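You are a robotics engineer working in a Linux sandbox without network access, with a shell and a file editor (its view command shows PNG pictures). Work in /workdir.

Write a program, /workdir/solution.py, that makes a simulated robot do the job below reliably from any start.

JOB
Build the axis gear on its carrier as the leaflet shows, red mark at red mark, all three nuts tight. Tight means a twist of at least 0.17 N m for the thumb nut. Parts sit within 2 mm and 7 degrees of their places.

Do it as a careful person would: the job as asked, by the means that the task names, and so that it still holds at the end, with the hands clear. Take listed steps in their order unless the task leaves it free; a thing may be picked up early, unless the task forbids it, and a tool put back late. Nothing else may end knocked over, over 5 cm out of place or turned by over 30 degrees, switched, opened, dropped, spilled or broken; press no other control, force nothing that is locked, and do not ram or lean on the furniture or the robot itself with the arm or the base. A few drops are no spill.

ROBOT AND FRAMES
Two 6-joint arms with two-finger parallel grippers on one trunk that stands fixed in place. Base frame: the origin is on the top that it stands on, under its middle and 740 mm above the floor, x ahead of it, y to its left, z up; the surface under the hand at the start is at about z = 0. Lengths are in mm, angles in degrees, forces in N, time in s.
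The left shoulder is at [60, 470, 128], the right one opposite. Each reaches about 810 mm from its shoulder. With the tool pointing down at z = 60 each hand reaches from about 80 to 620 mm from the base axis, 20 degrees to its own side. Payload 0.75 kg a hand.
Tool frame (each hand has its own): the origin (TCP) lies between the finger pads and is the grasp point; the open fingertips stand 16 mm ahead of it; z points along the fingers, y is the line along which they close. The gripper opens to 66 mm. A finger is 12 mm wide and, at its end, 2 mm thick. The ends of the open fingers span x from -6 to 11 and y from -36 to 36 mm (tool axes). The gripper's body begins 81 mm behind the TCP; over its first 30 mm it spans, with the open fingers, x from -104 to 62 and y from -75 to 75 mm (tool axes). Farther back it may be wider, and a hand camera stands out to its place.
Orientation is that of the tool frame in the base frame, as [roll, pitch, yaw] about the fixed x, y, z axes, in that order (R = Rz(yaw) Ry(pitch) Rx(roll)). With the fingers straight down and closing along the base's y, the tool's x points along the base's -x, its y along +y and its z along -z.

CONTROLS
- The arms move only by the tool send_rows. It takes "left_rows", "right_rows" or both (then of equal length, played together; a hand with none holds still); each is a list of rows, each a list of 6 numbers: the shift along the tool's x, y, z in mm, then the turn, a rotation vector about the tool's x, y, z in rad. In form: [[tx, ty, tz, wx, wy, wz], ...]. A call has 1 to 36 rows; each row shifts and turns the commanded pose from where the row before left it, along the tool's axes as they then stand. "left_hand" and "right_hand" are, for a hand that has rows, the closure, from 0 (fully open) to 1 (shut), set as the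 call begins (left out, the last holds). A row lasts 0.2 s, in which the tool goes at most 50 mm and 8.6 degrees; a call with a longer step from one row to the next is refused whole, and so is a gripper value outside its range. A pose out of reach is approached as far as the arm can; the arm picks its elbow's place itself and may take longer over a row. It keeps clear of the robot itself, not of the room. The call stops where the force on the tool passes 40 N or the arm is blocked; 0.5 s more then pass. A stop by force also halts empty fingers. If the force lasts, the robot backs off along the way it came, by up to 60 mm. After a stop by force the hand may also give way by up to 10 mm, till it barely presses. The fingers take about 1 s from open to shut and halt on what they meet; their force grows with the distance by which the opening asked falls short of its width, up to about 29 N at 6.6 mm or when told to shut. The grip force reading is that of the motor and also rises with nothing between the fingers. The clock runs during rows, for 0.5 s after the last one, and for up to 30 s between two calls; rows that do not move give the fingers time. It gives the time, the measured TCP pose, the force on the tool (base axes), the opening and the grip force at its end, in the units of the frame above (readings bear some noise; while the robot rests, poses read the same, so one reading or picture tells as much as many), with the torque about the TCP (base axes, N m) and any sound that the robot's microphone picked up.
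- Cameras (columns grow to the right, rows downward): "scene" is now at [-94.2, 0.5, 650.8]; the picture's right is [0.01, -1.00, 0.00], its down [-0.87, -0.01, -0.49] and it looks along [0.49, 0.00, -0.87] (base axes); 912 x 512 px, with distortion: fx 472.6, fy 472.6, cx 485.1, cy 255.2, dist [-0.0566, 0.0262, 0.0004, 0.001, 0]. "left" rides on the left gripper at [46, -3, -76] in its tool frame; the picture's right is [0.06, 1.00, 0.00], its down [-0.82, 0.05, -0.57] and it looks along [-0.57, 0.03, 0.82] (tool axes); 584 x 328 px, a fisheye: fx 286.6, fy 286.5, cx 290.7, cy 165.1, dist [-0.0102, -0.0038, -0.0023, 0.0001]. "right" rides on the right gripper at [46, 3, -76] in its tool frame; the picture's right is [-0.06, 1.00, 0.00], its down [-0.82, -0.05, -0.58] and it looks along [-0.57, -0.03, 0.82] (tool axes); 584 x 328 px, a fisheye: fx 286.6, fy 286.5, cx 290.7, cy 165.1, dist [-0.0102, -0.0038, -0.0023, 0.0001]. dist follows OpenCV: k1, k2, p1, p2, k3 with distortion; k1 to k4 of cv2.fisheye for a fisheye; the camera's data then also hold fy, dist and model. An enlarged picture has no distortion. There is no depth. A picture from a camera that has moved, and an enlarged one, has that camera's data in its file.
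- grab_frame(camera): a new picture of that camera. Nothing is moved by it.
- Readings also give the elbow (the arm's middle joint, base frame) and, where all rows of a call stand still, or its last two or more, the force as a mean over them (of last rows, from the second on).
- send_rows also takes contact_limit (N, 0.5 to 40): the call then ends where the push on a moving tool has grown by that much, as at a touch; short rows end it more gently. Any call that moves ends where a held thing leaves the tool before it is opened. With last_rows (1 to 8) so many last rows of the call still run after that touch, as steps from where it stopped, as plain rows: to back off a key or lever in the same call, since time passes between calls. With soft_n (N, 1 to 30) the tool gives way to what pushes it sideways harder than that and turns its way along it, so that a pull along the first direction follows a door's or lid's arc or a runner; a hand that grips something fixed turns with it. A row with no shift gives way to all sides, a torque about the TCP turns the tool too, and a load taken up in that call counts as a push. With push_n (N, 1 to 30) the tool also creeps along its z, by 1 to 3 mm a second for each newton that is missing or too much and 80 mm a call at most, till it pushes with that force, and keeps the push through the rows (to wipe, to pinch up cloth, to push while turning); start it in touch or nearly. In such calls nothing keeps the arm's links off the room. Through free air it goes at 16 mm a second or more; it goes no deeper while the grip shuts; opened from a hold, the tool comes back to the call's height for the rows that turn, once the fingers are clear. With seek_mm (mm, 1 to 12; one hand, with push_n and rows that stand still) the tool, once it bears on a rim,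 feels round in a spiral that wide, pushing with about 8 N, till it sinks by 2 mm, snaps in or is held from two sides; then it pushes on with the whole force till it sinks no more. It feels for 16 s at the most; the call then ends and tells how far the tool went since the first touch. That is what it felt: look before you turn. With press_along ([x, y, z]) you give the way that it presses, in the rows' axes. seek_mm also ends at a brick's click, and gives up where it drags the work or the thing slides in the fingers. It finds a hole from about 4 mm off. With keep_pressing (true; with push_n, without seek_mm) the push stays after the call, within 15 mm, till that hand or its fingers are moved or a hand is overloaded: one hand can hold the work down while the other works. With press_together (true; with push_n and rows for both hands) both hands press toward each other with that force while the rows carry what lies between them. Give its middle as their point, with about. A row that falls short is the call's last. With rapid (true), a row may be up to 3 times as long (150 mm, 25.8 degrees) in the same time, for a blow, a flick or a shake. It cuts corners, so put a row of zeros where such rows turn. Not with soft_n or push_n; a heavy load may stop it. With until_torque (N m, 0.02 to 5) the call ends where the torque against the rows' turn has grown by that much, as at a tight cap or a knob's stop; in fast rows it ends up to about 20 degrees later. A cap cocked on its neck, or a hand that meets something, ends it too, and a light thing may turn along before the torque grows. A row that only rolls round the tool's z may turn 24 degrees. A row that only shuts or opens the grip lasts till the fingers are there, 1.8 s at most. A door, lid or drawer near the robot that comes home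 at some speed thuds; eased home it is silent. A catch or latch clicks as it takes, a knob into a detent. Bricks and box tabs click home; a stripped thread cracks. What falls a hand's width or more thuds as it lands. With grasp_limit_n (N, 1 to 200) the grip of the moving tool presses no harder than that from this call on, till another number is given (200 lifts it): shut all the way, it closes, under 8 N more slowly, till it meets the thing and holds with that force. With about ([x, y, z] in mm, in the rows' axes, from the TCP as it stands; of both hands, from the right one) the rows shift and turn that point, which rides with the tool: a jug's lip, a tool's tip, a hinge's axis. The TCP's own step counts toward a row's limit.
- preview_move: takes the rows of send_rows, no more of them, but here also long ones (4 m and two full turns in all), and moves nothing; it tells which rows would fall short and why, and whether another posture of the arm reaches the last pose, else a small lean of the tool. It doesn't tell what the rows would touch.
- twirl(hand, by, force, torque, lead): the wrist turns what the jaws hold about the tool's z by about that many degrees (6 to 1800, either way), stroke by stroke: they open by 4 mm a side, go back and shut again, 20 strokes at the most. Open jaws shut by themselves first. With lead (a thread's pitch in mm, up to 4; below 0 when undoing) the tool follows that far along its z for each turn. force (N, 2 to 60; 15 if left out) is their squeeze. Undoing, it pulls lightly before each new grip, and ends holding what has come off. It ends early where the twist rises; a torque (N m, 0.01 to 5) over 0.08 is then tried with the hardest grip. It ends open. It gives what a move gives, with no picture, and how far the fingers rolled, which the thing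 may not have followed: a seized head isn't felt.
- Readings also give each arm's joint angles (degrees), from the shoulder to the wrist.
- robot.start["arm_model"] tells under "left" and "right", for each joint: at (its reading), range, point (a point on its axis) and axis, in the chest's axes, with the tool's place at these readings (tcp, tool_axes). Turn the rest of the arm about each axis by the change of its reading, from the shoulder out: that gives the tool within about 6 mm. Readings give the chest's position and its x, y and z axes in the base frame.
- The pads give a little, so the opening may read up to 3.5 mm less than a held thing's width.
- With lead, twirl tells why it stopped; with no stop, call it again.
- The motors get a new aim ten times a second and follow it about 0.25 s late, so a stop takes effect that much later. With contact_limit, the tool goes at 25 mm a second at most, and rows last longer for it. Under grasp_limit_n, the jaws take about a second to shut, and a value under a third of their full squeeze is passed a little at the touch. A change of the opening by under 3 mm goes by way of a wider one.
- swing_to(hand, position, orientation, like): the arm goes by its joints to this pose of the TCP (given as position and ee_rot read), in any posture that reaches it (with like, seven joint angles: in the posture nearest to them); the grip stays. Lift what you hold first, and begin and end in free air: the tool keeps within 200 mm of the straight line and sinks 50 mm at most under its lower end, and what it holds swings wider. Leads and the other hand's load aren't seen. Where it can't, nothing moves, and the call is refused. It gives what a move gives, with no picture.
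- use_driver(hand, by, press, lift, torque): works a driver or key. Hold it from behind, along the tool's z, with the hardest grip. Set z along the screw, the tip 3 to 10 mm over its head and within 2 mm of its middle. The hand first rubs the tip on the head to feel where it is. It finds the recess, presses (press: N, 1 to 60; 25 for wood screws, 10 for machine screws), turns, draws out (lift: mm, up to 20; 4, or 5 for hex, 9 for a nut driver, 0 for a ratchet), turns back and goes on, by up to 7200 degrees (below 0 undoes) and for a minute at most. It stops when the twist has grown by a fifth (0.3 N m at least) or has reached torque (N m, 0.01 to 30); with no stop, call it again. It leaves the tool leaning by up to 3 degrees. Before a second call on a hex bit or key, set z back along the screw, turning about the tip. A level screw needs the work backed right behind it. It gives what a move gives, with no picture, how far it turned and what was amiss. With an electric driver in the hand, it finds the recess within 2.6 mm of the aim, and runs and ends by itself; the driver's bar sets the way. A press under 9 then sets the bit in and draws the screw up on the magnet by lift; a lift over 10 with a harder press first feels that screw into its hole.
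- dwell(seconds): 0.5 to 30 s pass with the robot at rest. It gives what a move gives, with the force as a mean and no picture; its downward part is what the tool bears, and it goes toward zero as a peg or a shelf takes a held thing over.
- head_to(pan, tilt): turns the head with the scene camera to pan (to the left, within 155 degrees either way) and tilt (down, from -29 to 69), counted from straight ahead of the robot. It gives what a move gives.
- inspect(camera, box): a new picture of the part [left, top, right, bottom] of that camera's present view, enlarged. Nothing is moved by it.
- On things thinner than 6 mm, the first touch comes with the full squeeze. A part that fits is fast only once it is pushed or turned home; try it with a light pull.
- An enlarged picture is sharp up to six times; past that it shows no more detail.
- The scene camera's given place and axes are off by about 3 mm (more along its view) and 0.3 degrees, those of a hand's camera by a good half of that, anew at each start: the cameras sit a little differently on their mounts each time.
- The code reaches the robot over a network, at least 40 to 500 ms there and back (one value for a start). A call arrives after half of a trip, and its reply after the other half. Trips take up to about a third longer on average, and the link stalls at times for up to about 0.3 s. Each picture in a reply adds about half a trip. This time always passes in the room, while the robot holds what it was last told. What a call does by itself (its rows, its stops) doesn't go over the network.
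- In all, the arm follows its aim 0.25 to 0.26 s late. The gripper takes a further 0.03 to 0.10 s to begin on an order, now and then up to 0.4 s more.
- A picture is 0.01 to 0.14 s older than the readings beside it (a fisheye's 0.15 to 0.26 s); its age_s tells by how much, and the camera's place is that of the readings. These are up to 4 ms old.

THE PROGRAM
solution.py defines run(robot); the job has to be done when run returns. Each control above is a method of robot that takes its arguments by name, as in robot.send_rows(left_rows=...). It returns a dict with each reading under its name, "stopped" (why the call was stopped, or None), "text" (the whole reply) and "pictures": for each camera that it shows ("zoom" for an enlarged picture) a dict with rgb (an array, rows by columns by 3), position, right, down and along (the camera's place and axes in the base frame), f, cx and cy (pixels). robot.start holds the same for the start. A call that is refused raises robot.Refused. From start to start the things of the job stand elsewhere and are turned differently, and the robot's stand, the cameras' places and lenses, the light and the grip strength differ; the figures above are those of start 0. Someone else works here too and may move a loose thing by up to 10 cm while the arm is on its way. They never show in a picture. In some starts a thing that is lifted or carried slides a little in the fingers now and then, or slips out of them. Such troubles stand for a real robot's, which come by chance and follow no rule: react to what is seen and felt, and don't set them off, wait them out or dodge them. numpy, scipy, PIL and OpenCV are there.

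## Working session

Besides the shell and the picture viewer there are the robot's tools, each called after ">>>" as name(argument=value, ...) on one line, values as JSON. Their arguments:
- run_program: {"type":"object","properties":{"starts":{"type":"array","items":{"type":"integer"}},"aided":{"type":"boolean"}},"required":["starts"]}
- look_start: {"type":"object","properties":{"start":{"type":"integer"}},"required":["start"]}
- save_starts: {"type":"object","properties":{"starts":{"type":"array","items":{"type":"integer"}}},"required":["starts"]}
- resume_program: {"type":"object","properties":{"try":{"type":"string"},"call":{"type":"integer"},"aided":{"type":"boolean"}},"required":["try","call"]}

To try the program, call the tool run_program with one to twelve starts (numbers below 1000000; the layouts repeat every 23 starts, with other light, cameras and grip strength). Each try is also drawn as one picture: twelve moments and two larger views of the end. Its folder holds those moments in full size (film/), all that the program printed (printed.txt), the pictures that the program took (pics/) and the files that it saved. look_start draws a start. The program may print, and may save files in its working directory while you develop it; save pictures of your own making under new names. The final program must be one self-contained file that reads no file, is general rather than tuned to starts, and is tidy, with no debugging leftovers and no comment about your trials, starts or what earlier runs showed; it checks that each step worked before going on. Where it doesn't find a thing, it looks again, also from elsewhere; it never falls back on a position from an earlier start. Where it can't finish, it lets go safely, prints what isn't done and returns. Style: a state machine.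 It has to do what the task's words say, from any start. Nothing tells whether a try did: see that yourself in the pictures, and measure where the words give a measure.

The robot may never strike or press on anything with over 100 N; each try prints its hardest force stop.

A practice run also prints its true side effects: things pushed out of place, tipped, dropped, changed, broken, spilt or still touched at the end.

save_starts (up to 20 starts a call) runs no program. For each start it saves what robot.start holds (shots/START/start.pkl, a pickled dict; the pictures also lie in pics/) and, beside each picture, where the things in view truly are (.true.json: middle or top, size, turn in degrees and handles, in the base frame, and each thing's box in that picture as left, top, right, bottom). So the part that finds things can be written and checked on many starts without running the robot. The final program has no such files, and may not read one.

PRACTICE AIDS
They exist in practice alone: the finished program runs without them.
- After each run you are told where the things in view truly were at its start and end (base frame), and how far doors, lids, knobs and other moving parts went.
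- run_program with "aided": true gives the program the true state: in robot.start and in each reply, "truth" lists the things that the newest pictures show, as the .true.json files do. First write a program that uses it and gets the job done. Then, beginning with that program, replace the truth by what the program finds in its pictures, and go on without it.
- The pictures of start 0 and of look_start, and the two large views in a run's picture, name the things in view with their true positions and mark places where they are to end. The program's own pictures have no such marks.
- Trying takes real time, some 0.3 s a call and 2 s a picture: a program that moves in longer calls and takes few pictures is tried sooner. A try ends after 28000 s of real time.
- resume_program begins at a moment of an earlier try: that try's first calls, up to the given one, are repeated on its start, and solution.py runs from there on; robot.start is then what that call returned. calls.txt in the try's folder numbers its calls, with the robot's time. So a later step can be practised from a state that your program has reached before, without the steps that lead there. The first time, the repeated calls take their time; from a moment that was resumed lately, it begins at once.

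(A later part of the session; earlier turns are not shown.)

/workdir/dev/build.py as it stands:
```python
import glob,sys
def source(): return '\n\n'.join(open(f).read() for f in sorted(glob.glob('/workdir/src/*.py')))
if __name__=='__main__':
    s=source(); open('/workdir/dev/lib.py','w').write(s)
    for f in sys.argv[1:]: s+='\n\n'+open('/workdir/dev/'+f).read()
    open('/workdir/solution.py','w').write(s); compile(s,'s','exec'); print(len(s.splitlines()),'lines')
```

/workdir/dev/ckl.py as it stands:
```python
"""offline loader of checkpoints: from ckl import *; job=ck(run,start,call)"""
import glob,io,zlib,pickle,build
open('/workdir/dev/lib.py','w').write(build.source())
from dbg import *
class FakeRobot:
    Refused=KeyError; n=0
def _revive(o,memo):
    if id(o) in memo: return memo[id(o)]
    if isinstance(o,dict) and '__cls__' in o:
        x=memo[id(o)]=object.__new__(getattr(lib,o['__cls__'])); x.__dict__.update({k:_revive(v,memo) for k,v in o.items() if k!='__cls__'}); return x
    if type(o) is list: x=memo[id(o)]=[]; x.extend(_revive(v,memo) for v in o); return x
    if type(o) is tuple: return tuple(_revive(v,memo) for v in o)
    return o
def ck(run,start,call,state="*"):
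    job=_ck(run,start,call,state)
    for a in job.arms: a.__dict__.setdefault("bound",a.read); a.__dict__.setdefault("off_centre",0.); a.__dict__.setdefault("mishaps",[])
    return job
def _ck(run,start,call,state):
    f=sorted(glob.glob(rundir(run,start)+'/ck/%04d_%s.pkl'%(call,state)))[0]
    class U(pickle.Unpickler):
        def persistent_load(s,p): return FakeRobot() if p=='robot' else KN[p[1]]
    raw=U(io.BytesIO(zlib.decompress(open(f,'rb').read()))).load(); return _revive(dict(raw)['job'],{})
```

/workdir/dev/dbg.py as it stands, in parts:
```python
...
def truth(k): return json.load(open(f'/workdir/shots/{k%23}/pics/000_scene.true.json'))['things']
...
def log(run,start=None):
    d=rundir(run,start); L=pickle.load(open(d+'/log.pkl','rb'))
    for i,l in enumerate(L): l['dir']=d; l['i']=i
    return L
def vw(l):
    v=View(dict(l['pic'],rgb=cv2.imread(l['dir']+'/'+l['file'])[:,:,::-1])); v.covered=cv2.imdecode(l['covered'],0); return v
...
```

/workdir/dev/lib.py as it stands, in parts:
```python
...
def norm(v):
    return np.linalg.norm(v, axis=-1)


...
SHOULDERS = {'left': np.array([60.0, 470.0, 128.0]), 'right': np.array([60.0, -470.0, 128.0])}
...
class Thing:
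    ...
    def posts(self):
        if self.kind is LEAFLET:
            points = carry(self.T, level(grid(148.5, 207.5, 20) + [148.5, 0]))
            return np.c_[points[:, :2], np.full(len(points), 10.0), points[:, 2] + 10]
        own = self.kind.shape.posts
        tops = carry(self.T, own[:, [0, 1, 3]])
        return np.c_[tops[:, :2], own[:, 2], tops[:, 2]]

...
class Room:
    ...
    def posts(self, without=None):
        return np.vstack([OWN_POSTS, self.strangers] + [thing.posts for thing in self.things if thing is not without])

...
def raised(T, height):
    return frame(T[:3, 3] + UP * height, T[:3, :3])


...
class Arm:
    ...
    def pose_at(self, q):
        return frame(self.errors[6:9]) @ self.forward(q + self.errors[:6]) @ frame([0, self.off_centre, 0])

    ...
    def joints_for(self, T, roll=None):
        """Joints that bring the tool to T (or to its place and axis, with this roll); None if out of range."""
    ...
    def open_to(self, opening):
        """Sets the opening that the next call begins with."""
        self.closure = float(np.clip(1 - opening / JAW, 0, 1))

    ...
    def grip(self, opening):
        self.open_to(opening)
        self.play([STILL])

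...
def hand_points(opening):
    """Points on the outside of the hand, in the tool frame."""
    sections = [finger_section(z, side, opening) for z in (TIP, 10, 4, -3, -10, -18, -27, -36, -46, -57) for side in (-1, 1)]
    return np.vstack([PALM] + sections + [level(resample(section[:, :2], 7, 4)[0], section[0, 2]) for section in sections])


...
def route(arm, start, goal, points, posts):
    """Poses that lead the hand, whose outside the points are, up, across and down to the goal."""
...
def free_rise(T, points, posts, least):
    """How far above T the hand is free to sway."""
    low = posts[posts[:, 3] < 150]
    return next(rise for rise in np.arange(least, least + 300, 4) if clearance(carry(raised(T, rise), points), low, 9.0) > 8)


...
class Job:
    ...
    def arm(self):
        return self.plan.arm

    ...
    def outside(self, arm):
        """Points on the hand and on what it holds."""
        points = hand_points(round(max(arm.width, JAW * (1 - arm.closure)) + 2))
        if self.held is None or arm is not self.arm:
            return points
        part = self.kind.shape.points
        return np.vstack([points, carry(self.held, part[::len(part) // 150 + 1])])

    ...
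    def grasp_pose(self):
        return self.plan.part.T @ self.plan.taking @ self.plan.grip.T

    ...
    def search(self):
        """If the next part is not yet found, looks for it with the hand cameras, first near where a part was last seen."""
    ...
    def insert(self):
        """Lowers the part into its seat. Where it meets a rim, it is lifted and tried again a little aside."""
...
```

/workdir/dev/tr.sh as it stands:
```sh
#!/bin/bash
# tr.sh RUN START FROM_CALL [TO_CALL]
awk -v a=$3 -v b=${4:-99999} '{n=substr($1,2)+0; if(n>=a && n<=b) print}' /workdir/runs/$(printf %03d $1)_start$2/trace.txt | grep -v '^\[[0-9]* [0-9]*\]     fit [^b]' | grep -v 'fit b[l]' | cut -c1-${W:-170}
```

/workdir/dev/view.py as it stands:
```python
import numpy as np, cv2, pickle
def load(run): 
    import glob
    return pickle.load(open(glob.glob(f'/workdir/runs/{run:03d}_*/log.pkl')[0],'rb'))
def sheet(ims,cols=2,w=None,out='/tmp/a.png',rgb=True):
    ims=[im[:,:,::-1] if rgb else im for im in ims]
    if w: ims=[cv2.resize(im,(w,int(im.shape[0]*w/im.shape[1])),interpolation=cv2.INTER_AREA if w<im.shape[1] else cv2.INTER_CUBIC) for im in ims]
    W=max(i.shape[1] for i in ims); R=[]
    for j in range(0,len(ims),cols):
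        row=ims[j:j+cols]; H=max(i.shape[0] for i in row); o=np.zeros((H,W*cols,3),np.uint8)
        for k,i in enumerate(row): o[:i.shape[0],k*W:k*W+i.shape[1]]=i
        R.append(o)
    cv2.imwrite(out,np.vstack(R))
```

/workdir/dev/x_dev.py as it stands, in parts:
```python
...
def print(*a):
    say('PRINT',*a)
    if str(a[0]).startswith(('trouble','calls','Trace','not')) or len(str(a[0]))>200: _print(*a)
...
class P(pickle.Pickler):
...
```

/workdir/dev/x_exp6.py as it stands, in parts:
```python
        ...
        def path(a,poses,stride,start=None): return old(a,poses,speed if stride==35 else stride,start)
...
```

```bash
cd /workdir/dev; cat > /tmp/t.py <<'E'
import sys; sys.path.insert(0,'/workdir/dev')
from ckl import *
L=log(28,178); ids=[l['i'] for l in L if l['tag']=='survey'][::13]; print(ids)
sheet([vw(L[ids[2]]).rgb,vw(L[ids[2]+4]).rgb],2,900)
for call in (150,169,188,207,226,245,264,283):
    job=ck(28,178,call,'approach'); arm=job.arm; grip=job.plan.grip; room=job.room
    arm.open_to(grip.opening)
    rise = free_rise(job.grasp_pose(), hand_points(grip.opening), room.posts(), grip.depth + 16)
    goal=raised(job.grasp_pose(),rise); start=arm.pose_at(arm.aim)
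    poses=route(arm,start,goal,job.outside(arm),room.posts())
    print(call,arm.side,grip.lean,'rise',rise)
    for T in poses+[job.grasp_pose()]: print('   ',T[:3,3],'r %.0f'%norm(T[:2,3]-arm.shoulder[:2]),'z-axis',T[:3,2],'x',T[:3,0],arm.joints_for(T))
E
python /tmp/t.py; grep -h 'TEXT send_rows None' ../runs/028_start178/trace.txt | cut -c1-260; cat x_exp6.py; ls ../runs/022*
```

```text
[0, 37, 51, 64, 77, 90, 103, 116, 129, 142, 155]
150 left -20 rise 23.5
    [358.86 443.85 213.  ] r 300 z-axis [-0.  0. -1.] x [-1.    0.09  0.  ] [  4.55 -11.67 105.67   0.88  87.    -2.31]
    [358.86 443.85 213.  ] r 300 z-axis [-0.  0. -1.] x [-1.    0.09  0.  ] [  4.55 -11.67 105.67   0.88  87.    -2.31]
    [187.39 435.31  78.74] r 132 z-axis [-0.31  0.15 -0.94] x [-0.84  0.42  0.34] [ 18.68 -21.89 144.55  -1.68  78.2   -8.49]
    [187.39 435.31  78.74] r 132 z-axis [-0.31  0.15 -0.94] x [-0.84  0.42  0.34] [ 18.68 -21.89 144.55  -1.68  78.2   -8.49]
    [187.39 435.31  40.74] r 132 z-axis [-0.31  0.15 -0.94] x [-0.84  0.42  0.34] [ 18.68 -15.75 148.61  -1.83  68.01  -8.  ]
    [187.39 435.31  17.24] r 132 z-axis [-0.31  0.15 -0.94] x [-0.84  0.42  0.34] [ 18.68 -11.   150.59  -1.99  61.3   -7.64]
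169 left -20 rise 23.5
    [358.86 443.85 213.  ] r 300 z-axis [-0.  0. -1.] x [-1.    0.09  0.  ] [  4.55 -11.67 105.67   0.88  87.    -2.31]
    [358.86 443.85 213.  ] r 300 z-axis [-0.  0. -1.] x [-1.    0.09  0.  ] [  4.55 -11.67 105.67   0.88  87.    -2.31]
    [187.39 435.31  78.74] r 132 z-axis [-0.31  0.15 -0.94] x [-0.84  0.42  0.34] [ 18.68 -21.89 144.55  -1.68  78.2   -8.49]
    [187.39 435.31  78.74] r 132 z-axis [-0.31  0.15 -0.94] x [-0.84  0.42  0.34] [ 18.68 -21.89 144.55  -1.68  78.2   -8.49]
    [187.39 435.31  40.74] r 132 z-axis [-0.31  0.15 -0.94] x [-0.84  0.42  0.34] [ 18.68 -15.75 148.61  -1.83  68.01  -8.  ]
    [187.39 435.31  17.24] r 132 z-axis [-0.31  0.15 -0.94] x [-0.84  0.42  0.34] [ 18.68 -11.   150.59  -1.99  61.3   -7.64]
188 left -20 rise 23.5
    [358.86 443.85 213.  ] r 300 z-axis [-0.  0. -1.] x [-1.    0.09  0.  ] [  4.55 -11.67 105.67   0.88  87.    -2.31]
    [358.86 443.85 213.  ] r 300 z-axis [-0.  0. -1.] x [-1.    0.09  0.  ] [  4.55 -11.67 105.67   0.88  87.    -2.31]
    [187.39 435.31  78.74] r 132 z-axis [-0.31  0.15 -0.94] x [-0.84  0.42  0.34] [ 18.68 -21.89 144.55  -1.68  78.2   -8.49]
    [187.39 435.31  78.74] r 132 z-axis [-0.31  0.15 -0.94] x [-0.84  0.42  0.34] [ 18.68 -21.89 144.55  -1.68  78.2   -8.49]
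    [187.39 435.31  40.74] r 132 z-axis [-0.31  0.15 -0.94] x [-0.84  0.42  0.34] [ 18.68 -15.75 148.61  -1.83  68.01  -8.  ]
    [187.39 435.31  17.24] r 132 z-axis [-0.31  0.15 -0.94] x [-0.84  0.42  0.34] [ 18.68 -11.   150.59  -1.99  61.3   -7.64]
207 left -30 rise 23.5
    [358.86 443.85 213.  ] r 300 z-axis [-0.  0. -1.] x [-1.    0.09  0.  ] [  4.55 -11.67 105.67   0.88  87.    -2.31]
    [358.86 443.85 213.  ] r 300 z-axis [-0.  0. -1.] x [-1.    0.09  0.  ] [  4.55 -11.67 105.67   0.88  87.    -2.31]
    [163.66 447.04 102.67] r 106 z-axis [-0.45  0.22 -0.87] x [-0.78  0.38  0.5 ] [ 18.86 -22.01 142.59  -2.69  90.23  -8.32]
    [163.66 447.04 102.67] r 106 z-axis [-0.45  0.22 -0.87] x [-0.78  0.38  0.5 ] [ 18.86 -22.01 142.59  -2.69  90.23  -8.32]
    [163.66 447.04  39.67] r 106 z-axis [-0.45  0.22 -0.87] x [-0.78  0.38  0.5 ] [ 18.86 -11.67 149.04  -2.85  73.47  -7.24]
    [163.66 447.04  16.17] r 106 z-axis [-0.45  0.22 -0.87] x [-0.78  0.38  0.5 ] [ 18.86  -6.55 150.68  -3.02  66.73  -6.76]
226 left -30 rise 23.5
    [358.86 443.85 213.  ] r 300 z-axis [-0.  0. -1.] x [-1.    0.09  0.  ] [  4.55 -11.67 105.67   0.88  87.    -2.31]
    [358.86 443.85 213.  ] r 300 z-axis [-0.  0. -1.] x [-1.    0.09  0.  ] [  4.55 -11.67 105.67   0.88  87.    -2.31]
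    [163.66 447.05 102.67] r 106 z-axis [-0.45  0.22 -0.87] x [-0.78  0.38  0.5 ] [ 18.86 -22.01 142.59  -2.69  90.23  -8.32]
    [163.66 447.05 102.67] r 106 z-axis [-0.45  0.22 -0.87] x [-0.78  0.38  0.5 ] [ 18.86 -22.01 142.59  -2.69  90.23  -8.32]
    [163.66 447.05  39.67] r 106 z-axis [-0.45  0.22 -0.87] x [-0.78  0.38  0.5 ] [ 18.86 -11.67 149.04  -2.86  73.47  -7.24]
    [163.66 447.05  16.17] r 106 z-axis [-0.45  0.22 -0.87] x [-0.78  0.38  0.5 ] [ 18.86  -6.55 150.68  -3.03  66.73  -6.76]
245 left -20 rise 23.5
    [358.86 443.85 213.  ] r 300 z-axis [-0.  0. -1.] x [-1.    0.09  0.  ] [  4.55 -11.67 105.67   0.88  87.    -2.31]
    [358.86 443.85 213.  ] r 300 z-axis [-0.  0. -1.] x [-1.    0.09  0.  ] [  4.55 -11.67 105.67   0.88  87.    -2.31]
    [187.39 435.31  78.74] r 132 z-axis [-0.31  0.15 -0.94] x [-0.84  0.42  0.34] [ 18.68 -21.89 144.55  -1.68  78.2   -8.49]
    [187.39 435.31  78.74] r 132 z-axis [-0.31  0.15 -0.94] x [-0.84  0.42  0.34] [ 18.68 -21.89 144.55  -1.68  78.2   -8.49]
    [187.39 435.31  40.74] r 132 z-axis [-0.31  0.15 -0.94] x [-0.84  0.42  0.34] [ 18.68 -15.75 148.61  -1.83  68.01  -8.  ]
    [187.39 435.31  17.24] r 132 z-axis [-0.31  0.15 -0.94] x [-0.84  0.42  0.34] [ 18.68 -11.   150.59  -1.99  61.3   -7.64]
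264 left -30 rise 23.5
    [358.86 443.85 213.  ] r 300 z-axis [-0.  0. -1.] x [-1.    0.09  0.  ] [  4.55 -11.67 105.67   0.88  87.    -2.31]
    [358.86 443.85 213.  ] r 300 z-axis [-0.  0. -1.] x [-1.    0.09  0.  ] [  4.55 -11.67 105.67   0.88  87.    -2.31]
    [163.66 447.04 102.67] r 106 z-axis [-0.45  0.22 -0.87] x [-0.78  0.38  0.5 ] [ 18.86 -22.01 142.59  -2.68  90.23  -8.32]
    [163.66 447.04 102.67] r 106 z-axis [-0.45  0.22 -0.87] x [-0.78  0.38  0.5 ] [ 18.86 -22.01 142.59  -2.68  90.23  -8.32]
    [163.66 447.04  39.67] r 106 z-axis [-0.45  0.22 -0.87] x [-0.78  0.38  0.5 ] [ 18.86 -11.67 149.04  -2.85  73.47  -7.24]
    [163.66 447.04  16.17] r 106 z-axis [-0.45  0.22 -0.87] x [-0.78  0.38  0.5 ] [ 18.86  -6.55 150.68  -3.02  66.73  -6.76]
283 left -30 rise 23.5
    [358.86 443.85 213.  ] r 300 z-axis [-0.  0. -1.] x [-1.    0.09  0.  ] [  4.55 -11.67 105.67   0.88  87.    -2.31]
    [358.86 443.85 213.  ] r 300 z-axis [-0.  0. -1.] x [-1.    0.09  0.  ] [  4.55 -11.67 105.67   0.88  87.    -2.31]
    [163.66 447.04 102.67] r 106 z-axis [-0.45  0.22 -0.87] x [-0.78  0.38  0.5 ] [ 18.86 -22.01 142.59  -2.68  90.23  -8.32]
    [163.66 447.04 102.67] r 106 z-axis [-0.45  0.22 -0.87] x [-0.78  0.38  0.5 ] [ 18.86 -22.01 142.59  -2.68  90.23  -8.32]
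    [163.66 447.04  39.67] r 106 z-axis [-0.45  0.22 -0.87] x [-0.78  0.38  0.5 ] [ 18.86 -11.67 149.04  -2.85  73.47  -7.24]
    [163.66 447.04  16.17] r 106 z-axis [-0.45  0.22 -0.87] x [-0.78  0.38  0.5 ] [ 18.86  -6.55 150.68  -3.02  66.73  -6.76]
[151 221]   TEXT send_rows None | left hand out of reach, approached as far as the arm can: row 5 (row 5: the arm would meet the robot's body; short by 11.0 mm and 2.0 degrees) / left joints allow a turn about the tool's z of: [0.0, -40.0]
[170 247]   TEXT send_rows None | left hand out of reach, approached as far as the arm can: row 5 (row 5: the arm would meet the robot's body; short by 10.0 mm and 2.0 degrees) / left joints allow a turn about the tool's z of: [0.0, -40.0]
[189 275]   TEXT send_rows None | left hand out of reach, approached as far as the arm can: row 5 (row 5: the arm would meet the robot's body; short by 10.0 mm and 2.0 degrees) / left joints allow a turn about the tool's z of: [0.0, -40.0]
[208 304]   TEXT send_rows None | left hand out of reach, approached as far as the arm can: row 7 (row 7: the arm would meet the robot's body; short by 32.0 mm and 1.0 degrees) / left joints allow a turn about the tool's z of: [0.0, -20.0]
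[227 333]   TEXT send_rows None | left hand out of reach, approached as far as the arm can: row 7 (row 7: the arm would meet the robot's body; short by 31.0 mm and 1.0 degrees) / left joints allow a turn about the tool's z of: [10.0, -10.0]
[246 359]   TEXT send_rows None | left hand out of reach, approached as far as the arm can: row 5 (row 5: the arm would meet the robot's body; short by 11.0 mm and 2.0 degrees) / left joints allow a turn about the tool's z of: [0.0, -40.0]
[265 386]   TEXT send_rows None | left hand out of reach, approached as far as the arm can: row 7 (row 7: the arm would meet the robot's body; short by 31.0 mm and 1.0 degrees) / left joints allow a turn about the tool's z of: [0.0, -20.0]
[284 413]   TEXT send_rows None | left hand out of reach, approached as far as the arm can: row 7 (row 7: the arm would meet the robot's body; short by 31.0 mm and 1.0 degrees) / left joints allow a turn about the tool's z of: [10.0, -20.0]
import os
START=int(os.getcwd().split('start')[-1])
def PATCH0(job):
    todo=[(9.5,35),(13.5,35),(7.5,35),(13.5,20),(9.5,20),(13.5,35),(13.5,50),(9.5,35),(13.5,35)]
    oldg=Job.grasp
    def grasp(self):
        if not todo: raise SystemExit
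        depth,speed=todo.pop(0); CTX['speed']=speed; CTX['depth']=depth
        arm,plan=self.arm,self.plan; grip,part=plan.grip,plan.part
        G=self.grasp_pose(); rise=free_rise(G,hand_points(grip.opening),self.room.posts(),grip.depth+10)
        self.settle(raised(G,max(0,9.5-depth)),rise,PAD,2.0)
        if depth>9.5: arm.go([arm.aim]+arm.path([raised(G,9.5-depth)],3.0))
        arm.miss(PAD)
        held=inv(arm.pose)@part.T@plan.taking; held[1,3]=inv(grip.T)[1,3]
        arm.grip(0); self.held=held; home=part.T@plan.taking
        def tip(): return 25-carry(inv(self.held),np.array([4.5,0,TIP]))[2]
        d0=tip(); H=self.held
        old=Arm.path
        def path(a,poses,stride,start=None): return old(a,poses,speed if stride==35 else stride,start)
        Arm.path=path
        try:
            goal=self.tool_for(ENTRY[RING]); self.travel(arm,raised(goal,60)); v=self.study(self.assembly_bodies()); t1=norm(step_between(H,self.held)[3:5]); d1=tip(); w1=arm.width
            T=home@grip.T; self.travel(arm,raised(T,25)); v2=self.study([]); t2=norm(step_between(H,self.held)[3:5])
            say('RESULT depth %.1f speed %d: d0 %.1f tilt %.1f d %.1f w %.1f seen %s | tilt %.1f d %.1f w %.1f seen %s F %.1f'%(depth,speed,d0,t1,d1,w1,v is not None,t2,tip(),arm.width,v2 is not None,arm.reply[arm.side+'_grip_force']))
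        except Trouble as e:
            say('RESULT depth %.1f speed %d: d0 %.1f FAIL'%(depth,speed,d0),str(e)[:70],arm.pose[:3,3]); raise
        finally: Arm.path=old
        T=home@inv(self.held); arm.go(arm.swoop(T,25,7.,beyond=1.5)); self.held=None; arm.grip(grip.opening); arm.go(arm.path([raised(T,30)],12.))
        return self.approach
    grasp.__name__='grasp'; Job.grasp=grasp
    oc=Job.choose
    def choose(self):
        self.troubles=0
        if not any(t.kind is RING for t in self.room.loose): raise SystemExit
        return oc(self)
    choose.__name__='choose'; Job.choose=choose
    Job.search=lambda self: self.choose
calls.txt
film
film.png
out.pkl
pics
printed.txt
solution.py
```

View /tmp/a.png

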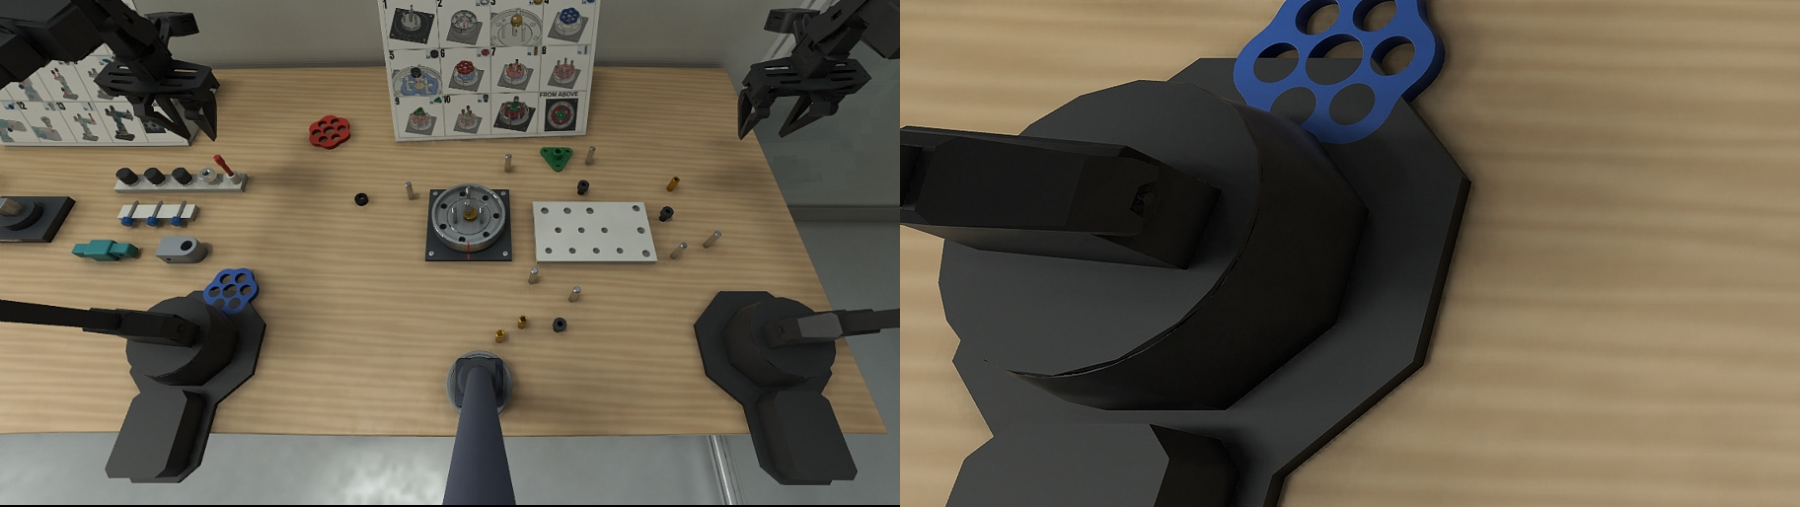

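```bash
cd /workdir/runs/022*; cat printed.txt | cut -c1-220 | head -70; tail -40 solution.py
```

```text
119 93.10791659355164
right hand would fall short: row 22, 23, 24, 25, 26, 27, 28, 29, 30, 31, 32, 33, 34, 35 (row 22: the arm would meet the robot's body; short by 3.0 mm and 0.0 degrees; no clear posture reaches the last pose from here)
            arm.grip(self.plan.grip.opening)
            arm.play([[*(arm.read[2, :3] * 10), 0, 0, 0]] * 6)

    def finish(self):
        self.park()


def run(robot):
    job = Job(robot)
    job.run(job.begin)
    if job.steps:
        print('not done:', ', '.join(kind.name for kind, _ in job.steps))
    else:
        print('done: all parts are seated and the nuts are tight')


import pickle,re,time
def run(robot):
    out=[]; t0=time.time()
    arms=[Arm(robot,s) for s in SHOULDERS]
    for arm in arms[::-1]:
        arm.regain_track(); arm.go(arm.path([parking(arm)],70.))
    for arm in arms[::-1]:
        for az in ((0,25,45,65,90) if arm.side=='right' else (0,45,90)):
            d=heading(az*arm.sign); S=arm.shoulder*[1,1,0]
            arm.go(arm.path([tool_pose(S+d*290+UP*120,az*arm.sign)],70.))
            for z in (18,30,50,80):
                for yaw,lean in ((0,0),(90,0),(180,0),(-90,0),(0,-30),(180,30),(0,20),(180,-20)):
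                    if arm.side=='left' and (z!=18 or yaw): continue
                    if z>30 and yaw: continue
                    Y=az*arm.sign+yaw-(10*arm.sign if yaw==180 else 0)
                    rs=[290,290]+list(range(230,65,-5))
                    poses=[tool_pose(S+d*290+UP*120,az*arm.sign+wrap(Y-az*arm.sign)/2)]+[tool_pose(S+d*r+UP*z,Y,lean) for r in rs[1:]]
                    cmd=arm.command; rows=[]
                    for T in poses:
                        s=step_between(cmd,T); rows.append([*map(float,s[:3]),*map(float,np.radians(s[3:]))]); cmd=T
                    rep=robot.preview_move(**{arm.side+'_rows':rows})
                    out.append((arm.side,az,z,yaw,lean,rs,rep['text']))
        arm.go(arm.path([parking(arm)],70.))
    pickle.dump(out,open('out.pkl','wb')); print(len(out),time.time()-t0); print(out[0][-1][:900])
```

```bash
cd /workdir/dev; cat t54.py; cat t32.py; cat t36.py | head -40
```

```text
"""Monte Carlo incl. routes and retries: python t54.py mode rooms...   (mode move|fall|pole)"""
import build; open('/workdir/dev/lib.py','w').write(build.source())
from t22 import *
import collections,copy
mode=sys.argv[1]; rng=np.random.default_rng(int(sys.argv[2])+5); tot=collections.Counter()
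HARD=np.array([[60,470,70,0],[60,-470,70,0],[0,0,52,0]])
def virtual(job,part):
    room=job.room; log=[]; keep=room.loose
    for a in job.arms: a.mishaps=[]; a.aim=a.solve(parking(a))
    try:
      for n in range(7):
        p=plan_carry(room,job.arms,part,job.seat())
        if p is None: return log+['NOPLAN']
        job.plan=p; arm=p.arm; job.held=None; arm.width=p.grip.opening; arm.closure=1
        try:
            g=job.grasp_pose(); rise=free_rise(g,hand_points(p.grip.opening),room.posts(),p.grip.depth+16); b=raised(g,rise)
            r=route(arm,parking(arm),b,job.outside(arm),room.posts()); arm.path(r,70.,arm.solve(parking(arm))); arm.aim=arm.solve(b); arm.swoop(g,rise,8.)
            job.held=inv(p.grip.T); job.seen=room.base.T; arm.width=p.grip.width
            goal=p.goal@p.grip.T if p.rest else job.tool_for(ENTRY[job.kind]); rise2=free_rise(goal,job.outside(arm),room.posts(p.part),20); b=raised(goal,rise2)
            r=route(arm,reachable_height(arm,g,g[2,3]+12),b,job.outside(arm),room.posts(p.part)); arm.path(r,50.,arm.solve(g)); arm.aim=arm.solve(b); arm.swoop(goal,rise2,7.)
        except Trouble as e: log.append('%s(%s %s)'%(str(e)[:9],arm.side[0],'held' if job.held is not None else '')); arm.mishaps.append(b); continue
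        finally: job.held=None
        if not p.rest: return log
        room.loose=[p.rest if x is part else x for x in room.loose]; part=p.rest
      return log+['ENDLESS']
    finally: room.loose=keep
for a in sys.argv[2:]:
    job=Job(R()); job.room=room=load_room(a)
    for arm in job.arms: arm.wall=620 if arm.side=='right' else 900
    while job.steps:
        kind=job.steps[0][0]; seat=job.seat()
        part=min((t for t in room.loose if t.kind is kind),key=lambda t:norm(t.place-seat[:3,3]))
        for n in range(1 if kind in (PIN,SLEEVE,NUT) else 2):
            k=kind; r=rng.uniform(45,100)
            if mode=='fall':
                k={PIN:LYING_PIN,SLEEVE:LYING_SLEEVE,NUT:[INVERTED_NUT,LYING_NUT][rng.integers(2)]}.get(kind,kind); r=rng.uniform(0,50)
            for _ in range(30):
                P=part.place*[1,1,0]+heading(rng.uniform(0,360))*r
                if mode=='pole': P=heading(rng.uniform(-80,80))*rng.uniform(95,160)
                new=Thing(k,frame(P,yaw=rng.uniform(0,360)))
                others=np.vstack([HARD,room.strangers[room.strangers[:,3]>12]]+[t.posts[t.posts[:,3]<60+100*(t.kind is not LEAFLET)] for t in room.things if t is not part])
                q=new.posts; gap=(norm(q[:,None,:2]-others[:,:2])-q[:,2:3]-others[:,2]).min()
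                if gap>(1 if mode=='fall' else 6) and P[0]>0 and -560<P[1] and min(norm(P-s) for s in SHOULDERS.values())<660: break
            else: continue
            with room.moved(part,new): log=virtual(job,new)
            tot['n']+=1; tot['retry']+=bool(log); tot['fail']+=bool(log) and log[-1].isupper()
            if log: print(a,k.name,P[:2].round(),'gap %.0f'%gap,log,flush=True)
        room.loose.remove(part); part.T=seat; room.built.append(part); job.steps.pop(0)
print(tot)
import glob,re,sys
for d in sorted(sum([glob.glob('/workdir/runs/%03d_start*/trace.txt'%int(a)) for a in sys.argv[1:]],[])):
    L=open(d).read().splitlines(); out=[]; s=''
    for l in L:
        if 'STUD' in l: 
            if s: out.append(s)
            s='thread %s: '%l.split()[-1].strip(']') if l.split()[-1]!=']' else 'thread %s: '%l.split()[-2]
        if not s: continue
        m=re.search(r'(turn|back) pos \[(.*?)\] d \[(.*?)\] q6 (\S+)/(\S+) w (\S+) Fz (\S+) Tz (\S+)',l)
        if m:
            dd=[float(x) for x in m[3].split()]
            if m[1]=='back': s+='(%.0f,%+.0f) '%((dd[0]**2+dd[1]**2)**.5,dd[2])
            else: s+='%s%.2f/%.0f '%('T' if abs(float(m[5]))>154 else 't',abs(float(m[8])),(dd[0]**2+dd[1]**2)**.5)
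        if 'TEXT' in l: s+='STOP[%s] '%('torque' if 'torque grew' in l else 'left' if 'left the tool' in l else 'force')
        if '== tighten' in l: s+='| '
        if '== release' in l: out.append(s); s=''
    if out: print(d.split('/')[3]); [print('   ',o) for o in out]
from ckl import *
import re,sys,os
for d in sorted(sum([glob.glob('/workdir/runs/%03d_start*'%int(a)) for a in sys.argv[1:]],[])):
    if not os.path.exists(d+'/trace.txt'): continue
    run,st=int(d.split('/')[-1][:3]),int(d.split('start')[-1]); L=open(d+'/trace.txt').read().splitlines(); carries=0
    for i,l in enumerate(L):
        carries+= '== bring' in l or '== set_down' in l
        if 'PRINT trouble' in l and ('left the tool' in l or 'not seen in the hand' in l):
            call=int(l[1:].split()[0]); job=ck(run,st,call,'recover'); a=job.arm; p=job.plan
            state=[x for x in L[:i] if '] ==' in x][-1].split('==')[1][:22]
            at=carry(a.pose,job.held[:3,3]) if job.held is not None else a.pose[:3,3]
            row=re.search(r'row (\d+)',l)
            print(run,st,'carry',carries,state,'row',row and row[1],'from',p.part.place[:2].round(),'hand moved %.0f'%norm((at-p.part.place)[:2]),'z %.0f'%at[2],'to base %.0f'%norm((at-job.room.base.place)[:2]),'whole %.0f'%norm((p.goal[:3,3]-p.part.place)[:2]),'w',a.width)
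```

```bash
cd /workdir/dev; python - <<'E'
import pickle,re,glob
out=pickle.load(open(glob.glob('/workdir/runs/022*/out.pkl')[0],'rb'))
import collections
tab=collections.defaultdict(list)
for side,az,z,yaw,lean,rs,text in out:
    m=re.search(r'\(row (\d+): ([^;]*); short by ([\d.]+)',text)
    tab[(z,yaw,lean)].append('%s%d:%s'%(side[0],az,'%d%s'%(rs[int(m[1])-1]+float(m[3]),'' if 'body' in m[2] else '*') if m else '-'))
for k in sorted(tab): print(k,' '.join(tab[k]))
E
python t32.py 28 | grep -A3 -E '168|176|177' | cut -c1-420; python t36.py 28
```

```text
(18, -90, 0) r0:172 r25:177 r45:177 r65:172 r90:172
(18, 0, -30) r0:117 r25:118 r45:118 r65:117 r90:116 l0:117 l45:118 l90:115
(18, 0, 0) r0:138 r25:137 r45:138 r65:138 r90:160 l0:138 l45:137 l90:135
(18, 0, 20) r0:196 r25:204 r45:205 r65:196 r90:197 l0:195 l45:205 l90:197
(18, 90, 0) r0:172 r25:177 r45:178 r65:173 r90:172
(18, 180, -20) r0:251 r25:259 r45:257 r65:245 r90:258
(18, 180, 0) r0:161 r25:162 r45:162 r65:162 r90:162
(18, 180, 30) r0:126 r25:121 r45:126 r65:125 r90:116
(30, -90, 0) r0:172 r25:176 r45:176 r65:172 r90:172
(30, 0, -30) r0:122 r25:123 r45:123 r65:121 r90:120
(30, 0, 0) r0:138 r25:137 r45:138 r65:137 r90:136
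(30, 0, 20) r0:192 r25:197 r45:199 r65:189 r90:196
(30, 90, 0) r0:172 r25:176 r45:176 r65:172 r90:172
(30, 180, -20) r0:238 r25:246 r45:244 r65:232 r90:246
(30, 180, 0) r0:144 r25:139 r45:144 r65:143 r90:139
(30, 180, 30) r0:126 r25:121 r45:130 r65:131 r90:116
(50, 0, -30) r0:127 r25:129 r45:129 r65:128 r90:127
(50, 0, 0) r0:129 r25:129 r45:129 r65:128 r90:128
(50, 0, 20) r0:152 r25:149 r45:149 r65:149 r90:151
(80, 0, -30) r0:127 r25:129 r45:129 r65:128 r90:127
(80, 0, 0) r0:123 r25:124 r45:124 r65:123 r90:123
(80, 0, 20) r0:127 r25:127 r45:127 r65:126 r90:128
028_start168
    thread 7.61: T0.05/4 (2,-2) T0.06/1 (1,-0) T0.08/2 (1,-3) T0.12/1 (2,-1) T0.09/2 (2,-0) T0.09/2 (1,-3) t0.08/1 t0.13/1 t0.13/1 t0.07/0 t0.11/1 t0.08/1 T0.09/1 (2,-3) t0.09/1 t0.10/1 t0.10/0 t0.08/0 t0.18/1 t0.19/1 T0.21/1 | (1,-2) t0.24/1 t0.24/3 | (3,-1) (2,-0) t0.25/1 t0.28/2 
    thread 4.89: T0.09/2 (3,+1) (2,-1) T0.09/2 (1,-2) T0.10/2 (1,-1) T0.08/2 (2,-3) t0.12/1 t0.12/2 t0.10/3 t0.04/3 t0.09/4 t0.10/3 T0.10/3 (1,-2) t0.17/0 t0.13/1 t0.13/1 t0.02/2 t0.09/2 t0.07/3 T0.07/2 (1,+0) t0.11/2 t0.13/1 t0.08/1 t0.06/0 t0.08/1 t0.10/2 T0.09/2 (2,+1) t0.15/1 t0.07/1 t0.06/1 t0.11/1 t0.08/1 t0.09/1 T0.10/2 (1,+1) t0.12/1 t0.08/0 t0.11/1 t0.22/2 | (0,-6) (2,-0) t0.22/1 t0.32/4 | (2,-0) t0.24/1 t0.
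    thread 6.04: T0.09/0 (2,-9) (1,-1) T0.10/1 (0,-0) T0.10/0 (1,-1) T0.06/2 (1,-0) T0.10/0 (1,+1) t0.12/1 t0.10/2 t0.07/2 t0.09/2 t0.08/1 t0.07/1 T0.10/1 (1,-2) t0.16/1 t0.11/0 t0.09/1 t0.06/1 t0.08/1 t0.07/1 T0.09/1 (1,-0) t0.12/1 t0.09/0 t0.12/0 t0.05/1 t0.11/0 t0.12/1 T0.19/0 (0,-1) t0.23/4 | (2,-0) t0.21/3 t0.25/5 | (2,+1) t0.26/2 t0.27/5 | (2,-0) t0.26/1 t0.26/2 | (2,+1) t0.23/2 t0.25/3 
028_start176
    thread 7.59: T0.11/2 (3,-8) (1,-1) T0.09/2 (1,-1) T0.10/2 (1,-0) T0.08/2 (1,-0) T0.13/2 (1,-0) T0.06/2 (0,-0) t0.12/1 t0.16/0 t0.09/1 t0.08/1 t0.09/2 t0.11/2 T0.05/2 (1,-0) t0.16/1 t0.10/0 t0.13/1 t0.29/2 | (1,+0) t0.26/2 t0.29/4 | (4,+0) (3,+2) (1,+2) t0.25/2 t0.34/4 
    thread 6.71: T0.11/2 (3,-5) (0,-3) T0.05/2 (1,+1) T0.12/2 (1,-0) T0.07/2 (0,+1) T0.10/2 (1,+0) t0.15/1 t0.13/1 t0.13/0 t0.11/1 t0.06/2 t0.07/2 T0.07/2 (0,-1) t0.16/1 t0.14/0 t0.15/1 t0.08/1 t0.11/2 t0.11/2 T0.09/2 (0,+0) t0.12/1 t0.12/1 t0.18/1 t0.09/2 t0.36/1 | (1,-1) t0.24/1 t0.24/3 | (4,-1) (3,+1) (2,+1) t0.22/2 t0.23/3 t0.34/7 
    thread 6.52: T0.14/1 (1,-8) (1,-0) T0.11/0 (1,+0) T0.07/1 (0,-1) T0.10/1 (1,-0) T0.09/0 (1,+1) t0.13/0 t0.11/0 t0.11/1 t0.08/1 t0.08/2 t0.07/1 T0.09/1 (1,+0) t0.15/0 t0.11/1 t0.10/1 t0.07/1 t0.07/1 t0.08/1 T0.10/1 (1,+1) t0.09/1 t0.12/1 t0.14/1 t0.35/3 | (0,+1) t0.23/2 t0.22/6 | (3,+3) (2,+3) (1,+2) t0.22/1 t0.28/4 t0.23/7 | (1,+0) t0.23/2 t0.32/5 
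028_start177
    thread 6.54: T0.08/2 (3,-8) (1,-1) T0.09/1 (0,-0) T0.06/1 (1,+1) T0.06/1 (0,-0) T0.12/1 (1,+0) t0.14/1 t0.16/1 t0.14/2 t0.08/2 t0.11/2 t0.10/2 T0.11/1 (1,+1) t0.14/0 t0.15/1 t0.09/1 t0.11/1 t0.06/2 t0.07/1 T0.08/1 (1,+0) t0.13/1 t0.17/1 t0.12/1 t0.30/2 | (1,+1) t0.24/5 | (2,+6) (2,+2) t0.26/3 t0.30/4 | (2,-0) t0.25/2 t0.25/5 | (0,-1) t0.21/2 t0.30/6 
    thread 7.06: T0.18/1 (3,-2) T0.12/2 (1,-1) T0.13/1 (1,+0) T0.08/1 (1,-0) T0.06/1 (1,-0) T0.08/1 (2,-1) t0.12/1 t0.11/1 t0.10/1 t0.13/1 t0.11/2 t0.08/1 T0.10/1 (1,-0) t0.14/0 t0.12/0 t0.10/1 t0.20/1 t0.24/0 | (1,+0) t0.27/3 t0.18/6 | (2,+1) t0.28/3 t0.23/6 | (2,+2) t0.31/1 t0.33/4 
    thread 6.43: T0.07/3 (2,-8) (1,+1) T0.05/0 (1,-1) T0.08/1 (1,-1) T0.09/1 (1,+0) T0.09/1 (0,-1) t0.12/1 t0.12/1 t0.08/0 t0.07/0 t0.08/0 t0.11/1 T0.07/1 (1,-1) t0.10/1 t0.17/0 t0.10/0 t0.08/1 t0.09/1 t0.08/1 T0.09/1 (0,-1) t0.12/0 t0.10/1 t0.11/1 t0.24/0 | (1,+1) t0.21/1 t0.29/4 t0.18/6 | (4,+0) (2,-0) t0.23/4 t0.17/6 | (2,+2) t0.25/2 t0.17/6 | (2,+3) (0,+1) t0.29/2 t0.29/5 
28 176 carry 5  bring red disc row 15 from [387. 250.] hand moved 239 z 92 to base 8 whole 242 w 0.0
28 176 carry 7  bring sleeve row 10 from [ 103. -225.] hand moved 34 z 67 to base 283 whole 336 w 0.0
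28 178 carry 4  bring blue disc row 9 from [209. 427.] hand moved 2 z 65 to base 419 whole 423 w 0.0
28 180 carry 3  bring blue disc row 12 from [154. 101.] hand moved 71 z 92 to base 86 whole 158 w 0.2
28 180 carry 14  bring pin row 9 from [ 180. -241.] hand moved 15 z 61 to base 316 whole 368 w 0.1
```

```bash
cd /workdir/dev; cat > /tmp/t.py <<'E'
import sys; sys.path.insert(0,'/workdir/dev')
from dbg import *
import collections
rng=np.random.default_rng(0); P=collections.defaultdict(list)
for k in range(23):
    for t in truth(k):
        c=np.array(t['centre'][:2]); R=t['size'][0]/2
        d=rng.uniform(30,100,4000); a=rng.uniform(0,6.283,4000); p=c+np.c_[np.cos(a),np.sin(a)]*d[:,None]
        r=np.minimum(*[norm(p-s[:2]) for s in SHOULDERS.values()]); ok=r>55+R
        P[t['name']].append([(r[ok]<x).mean() for x in (110,120,130,140,150)]+[min(norm(c-s[:2]) for s in SHOULDERS.values())])
for n,v in P.items(): v=np.array(v); print(n,len(v),(v[:,:5].mean(0)*100).round(1),np.sort(v[:,5])[:6].round())
E
python /tmp/t.py; grep -h -B12 'is not where it was' ../runs/02[0-8]_*/trace.txt | grep '== approach' | awk '{print $5,$6}' | sed 's/ left//;s/ right//' | sort | uniq -c
```

```text
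pin ring 23 [0.  0.  0.1 0.5 1.1] [197. 213. 231. 238. 244. 246.]
gold cam 23 [0. 0. 0. 0. 0.] [290. 302. 308. 359. 359. 361.]
blue disc 23 [ 1.7  3.7  6.1  8.7 11.9] [144. 148. 154. 172. 176. 179.]
black cam 23 [1.2 1.5 1.7 1.9 2.2] [128. 271. 319. 325. 338. 354.]
red disc 23 [0. 0. 0. 0. 0.] [259. 273. 319. 338. 343. 384.]
ring pin 161 [0.2 0.4 0.6 1.  1.4] [172. 183. 186. 188. 190. 194.]
roller sleeve 69 [1.  1.5 2.1 2.6 3.2] [147. 154. 155. 162. 172. 200.]
carrier cover 23 [0.3 0.6 0.9 1.2 1.5] [165. 240. 382. 402. 405. 411.]
      2 black cam
      3 blue disc
      2 cover
      3 gold cam
      4 pin
      2 red disc
      4 ring
      6 thumb nut
```

```bash
cd /workdir/dev; W=200 ./tr.sh 28 176 140 175 | grep -v ' fit ' | head -50; echo; W=200 ./tr.sh 28 180 84 115 | grep -v ' fit ' | head -30; python - <<'E'
from dbg import *
ims=[]
for st,k in ((176,2),(180,1)):
    L=log(28,st); ids=[l['i'] for l in L if l['tag']=='survey'][::13]; print(ids)
    i=ids[k]; ims+=[vw(L[i]).rgb,vw(L[i+7]).rgb]
sheet(ims,2,800)
E
```

```text
[140 225]   grip 32.6 -> 32.7 0.1
[141 227] == check black cam
[143 228]   look 52
[143 228]     best black cam share 0.48 n 163 [-0.23  0.07  1.87 -0.02 -0.68  0.41] rivals 0.45@2 0.45@2 0.45@2 0.43@3 0.37@10
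[143 228]   SEAT black cam [-0.23  0.07  1.87 -0.02 -0.68  0.41]
[143 228] == choose red disc
[143 228] == approach red disc left lean 0 cost 5.7  red disc [387.91 249.22   0.  ]
[146 232]   look 53
[146 232]     best red disc share 0.61 n 348 [-0.31  1.64 -1.95  0.2   0.14 -0.12] rivals 
[146 232] == grasp red disc
[147 235]   miss [ 0.2  -0.93 -0.36] dq [-0.05  0.27 -0.33  0.33  0.28 -0.2 ] F [1.9 0.1 2.2]
[148 236]   grip 0 -> 30.9 27.2
[148 236] == bring red disc
[149 240]   TEXT send_rows stopped in row 15 (left hand): the held thing left the tool; the commanded pose is now the measured one | left joints allow a turn about the tool's z of: [180.0, -170.0] / s
[149 240] PRINT trouble: the left arm fell short: stopped in row 15 (left hand): the held thing left the tool; the commanded pose is now the measured one
[149 240] == recover red disc
[150 242]   grip 42 -> 42.4 0.1
[150 242] == survey red disc
[167 247]   FOUND red disc 304 172 0 s0.93 | sleeve 169 -349 0 s0.84 | sleeve 102 -224 0 s0.83 | cover 449 -124 0 s0.82 | sleeve 117 -261 0 s0.81 | thumb nut 63 -200 0 s0.77 | thumb nut 423 -311 0 s0.
[167 247] == calibrate red disc
[167 247] == search red disc
[167 247] == choose red disc
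[167 247] == approach red disc left lean 0 cost 5.7  red disc [304.06 172.14   0.  ]
[170 267]   look 67
[170 267]     best red disc share 0.63 n 297 [ 0.07  0.24 -1.39  0.06  0.01 -0.09] rivals 
[170 267] == grasp red disc
[171 270]   miss [-0.1   0.04  2.19] dq [-0.02 -0.28 -0.06  0.05  0.3  -0.04] F [0.8 0.  1.4]
[172 273]   miss [-1.02 -0.68  1.46] dq [ 0.22 -0.34  0.19 -0.1  -0.14  0.22] F [ 1.2 -0.4  3.1]
[173 274]   grip 0 -> 30.5 27.4
[173 274] == bring red disc

[86 140]   look 30
[86 140]     best blue disc share 0.75 n 295 [ 0.61  0.05 -2.09  0.01  0.    0.11] rivals 
[86 140] == grasp blue disc
[87 143]   miss [ 0.06 -0.23 -0.16] dq [-0.05 -0.02  0.07  0.11 -0.17 -0.05] F [1.  0.4 3.1]
[88 144]   grip 0 -> 31.4 33.7
[88 144] == bring blue disc
[89 147]   TEXT send_rows stopped in row 12 (left hand): the held thing left the tool; the commanded pose is now the measured one | left joints allow a turn about the tool's z of: [210.0, -130.0] / st
[89 147] PRINT trouble: the left arm fell short: stopped in row 12 (left hand): the held thing left the tool; the commanded pose is now the measured one
[89 147] == recover blue disc
[90 148]   grip 42 -> 41.4 0.0
[90 148] == survey blue disc
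[107 154]   FOUND red disc 441 240 0 s0.93 | black cam 253 273 0 s0.88 | cover 436 -73 0 s0.86 | thumb nut 423 -193 0 s0.81 | thumb nut 265 -361 0 s0.81 | thumb nut 122 -223 0 s0.80 | sleeve 85 -14 0 
[107 154] == calibrate blue disc
[107 154] == search blue disc
[107 154] == choose blue disc
[107 154] == approach blue disc left lean 0 cost 5.5  blue disc [167.03  83.95   0.  ]
[110 179]   look 44
[110 179]     best blue disc share 0.73 n 293 [ 0.81  0.01 -2.18 -0.    0.01  0.13] rivals 
[110 179] == grasp blue disc
[111 182]   miss [ 0.34 -0.63 -0.05] dq [-0.05  0.05 -0.08  0.07 -0.09 -0.  ] F [ 1.1 -1.   2.3]
[112 183]   grip 0 -> 31.3 32.4
[112 183] == bring blue disc
[115 188]   look 45
[115 188]     best blue disc share 0.61 n 247 [ 1.37  0.64 -0.03  0.48  0.38 -0.42] rivals 0.26@2 0.25@2
[115 188] == insert blue disc
[0, 24, 54, 72]
[0, 31, 85, 110, 130]
```

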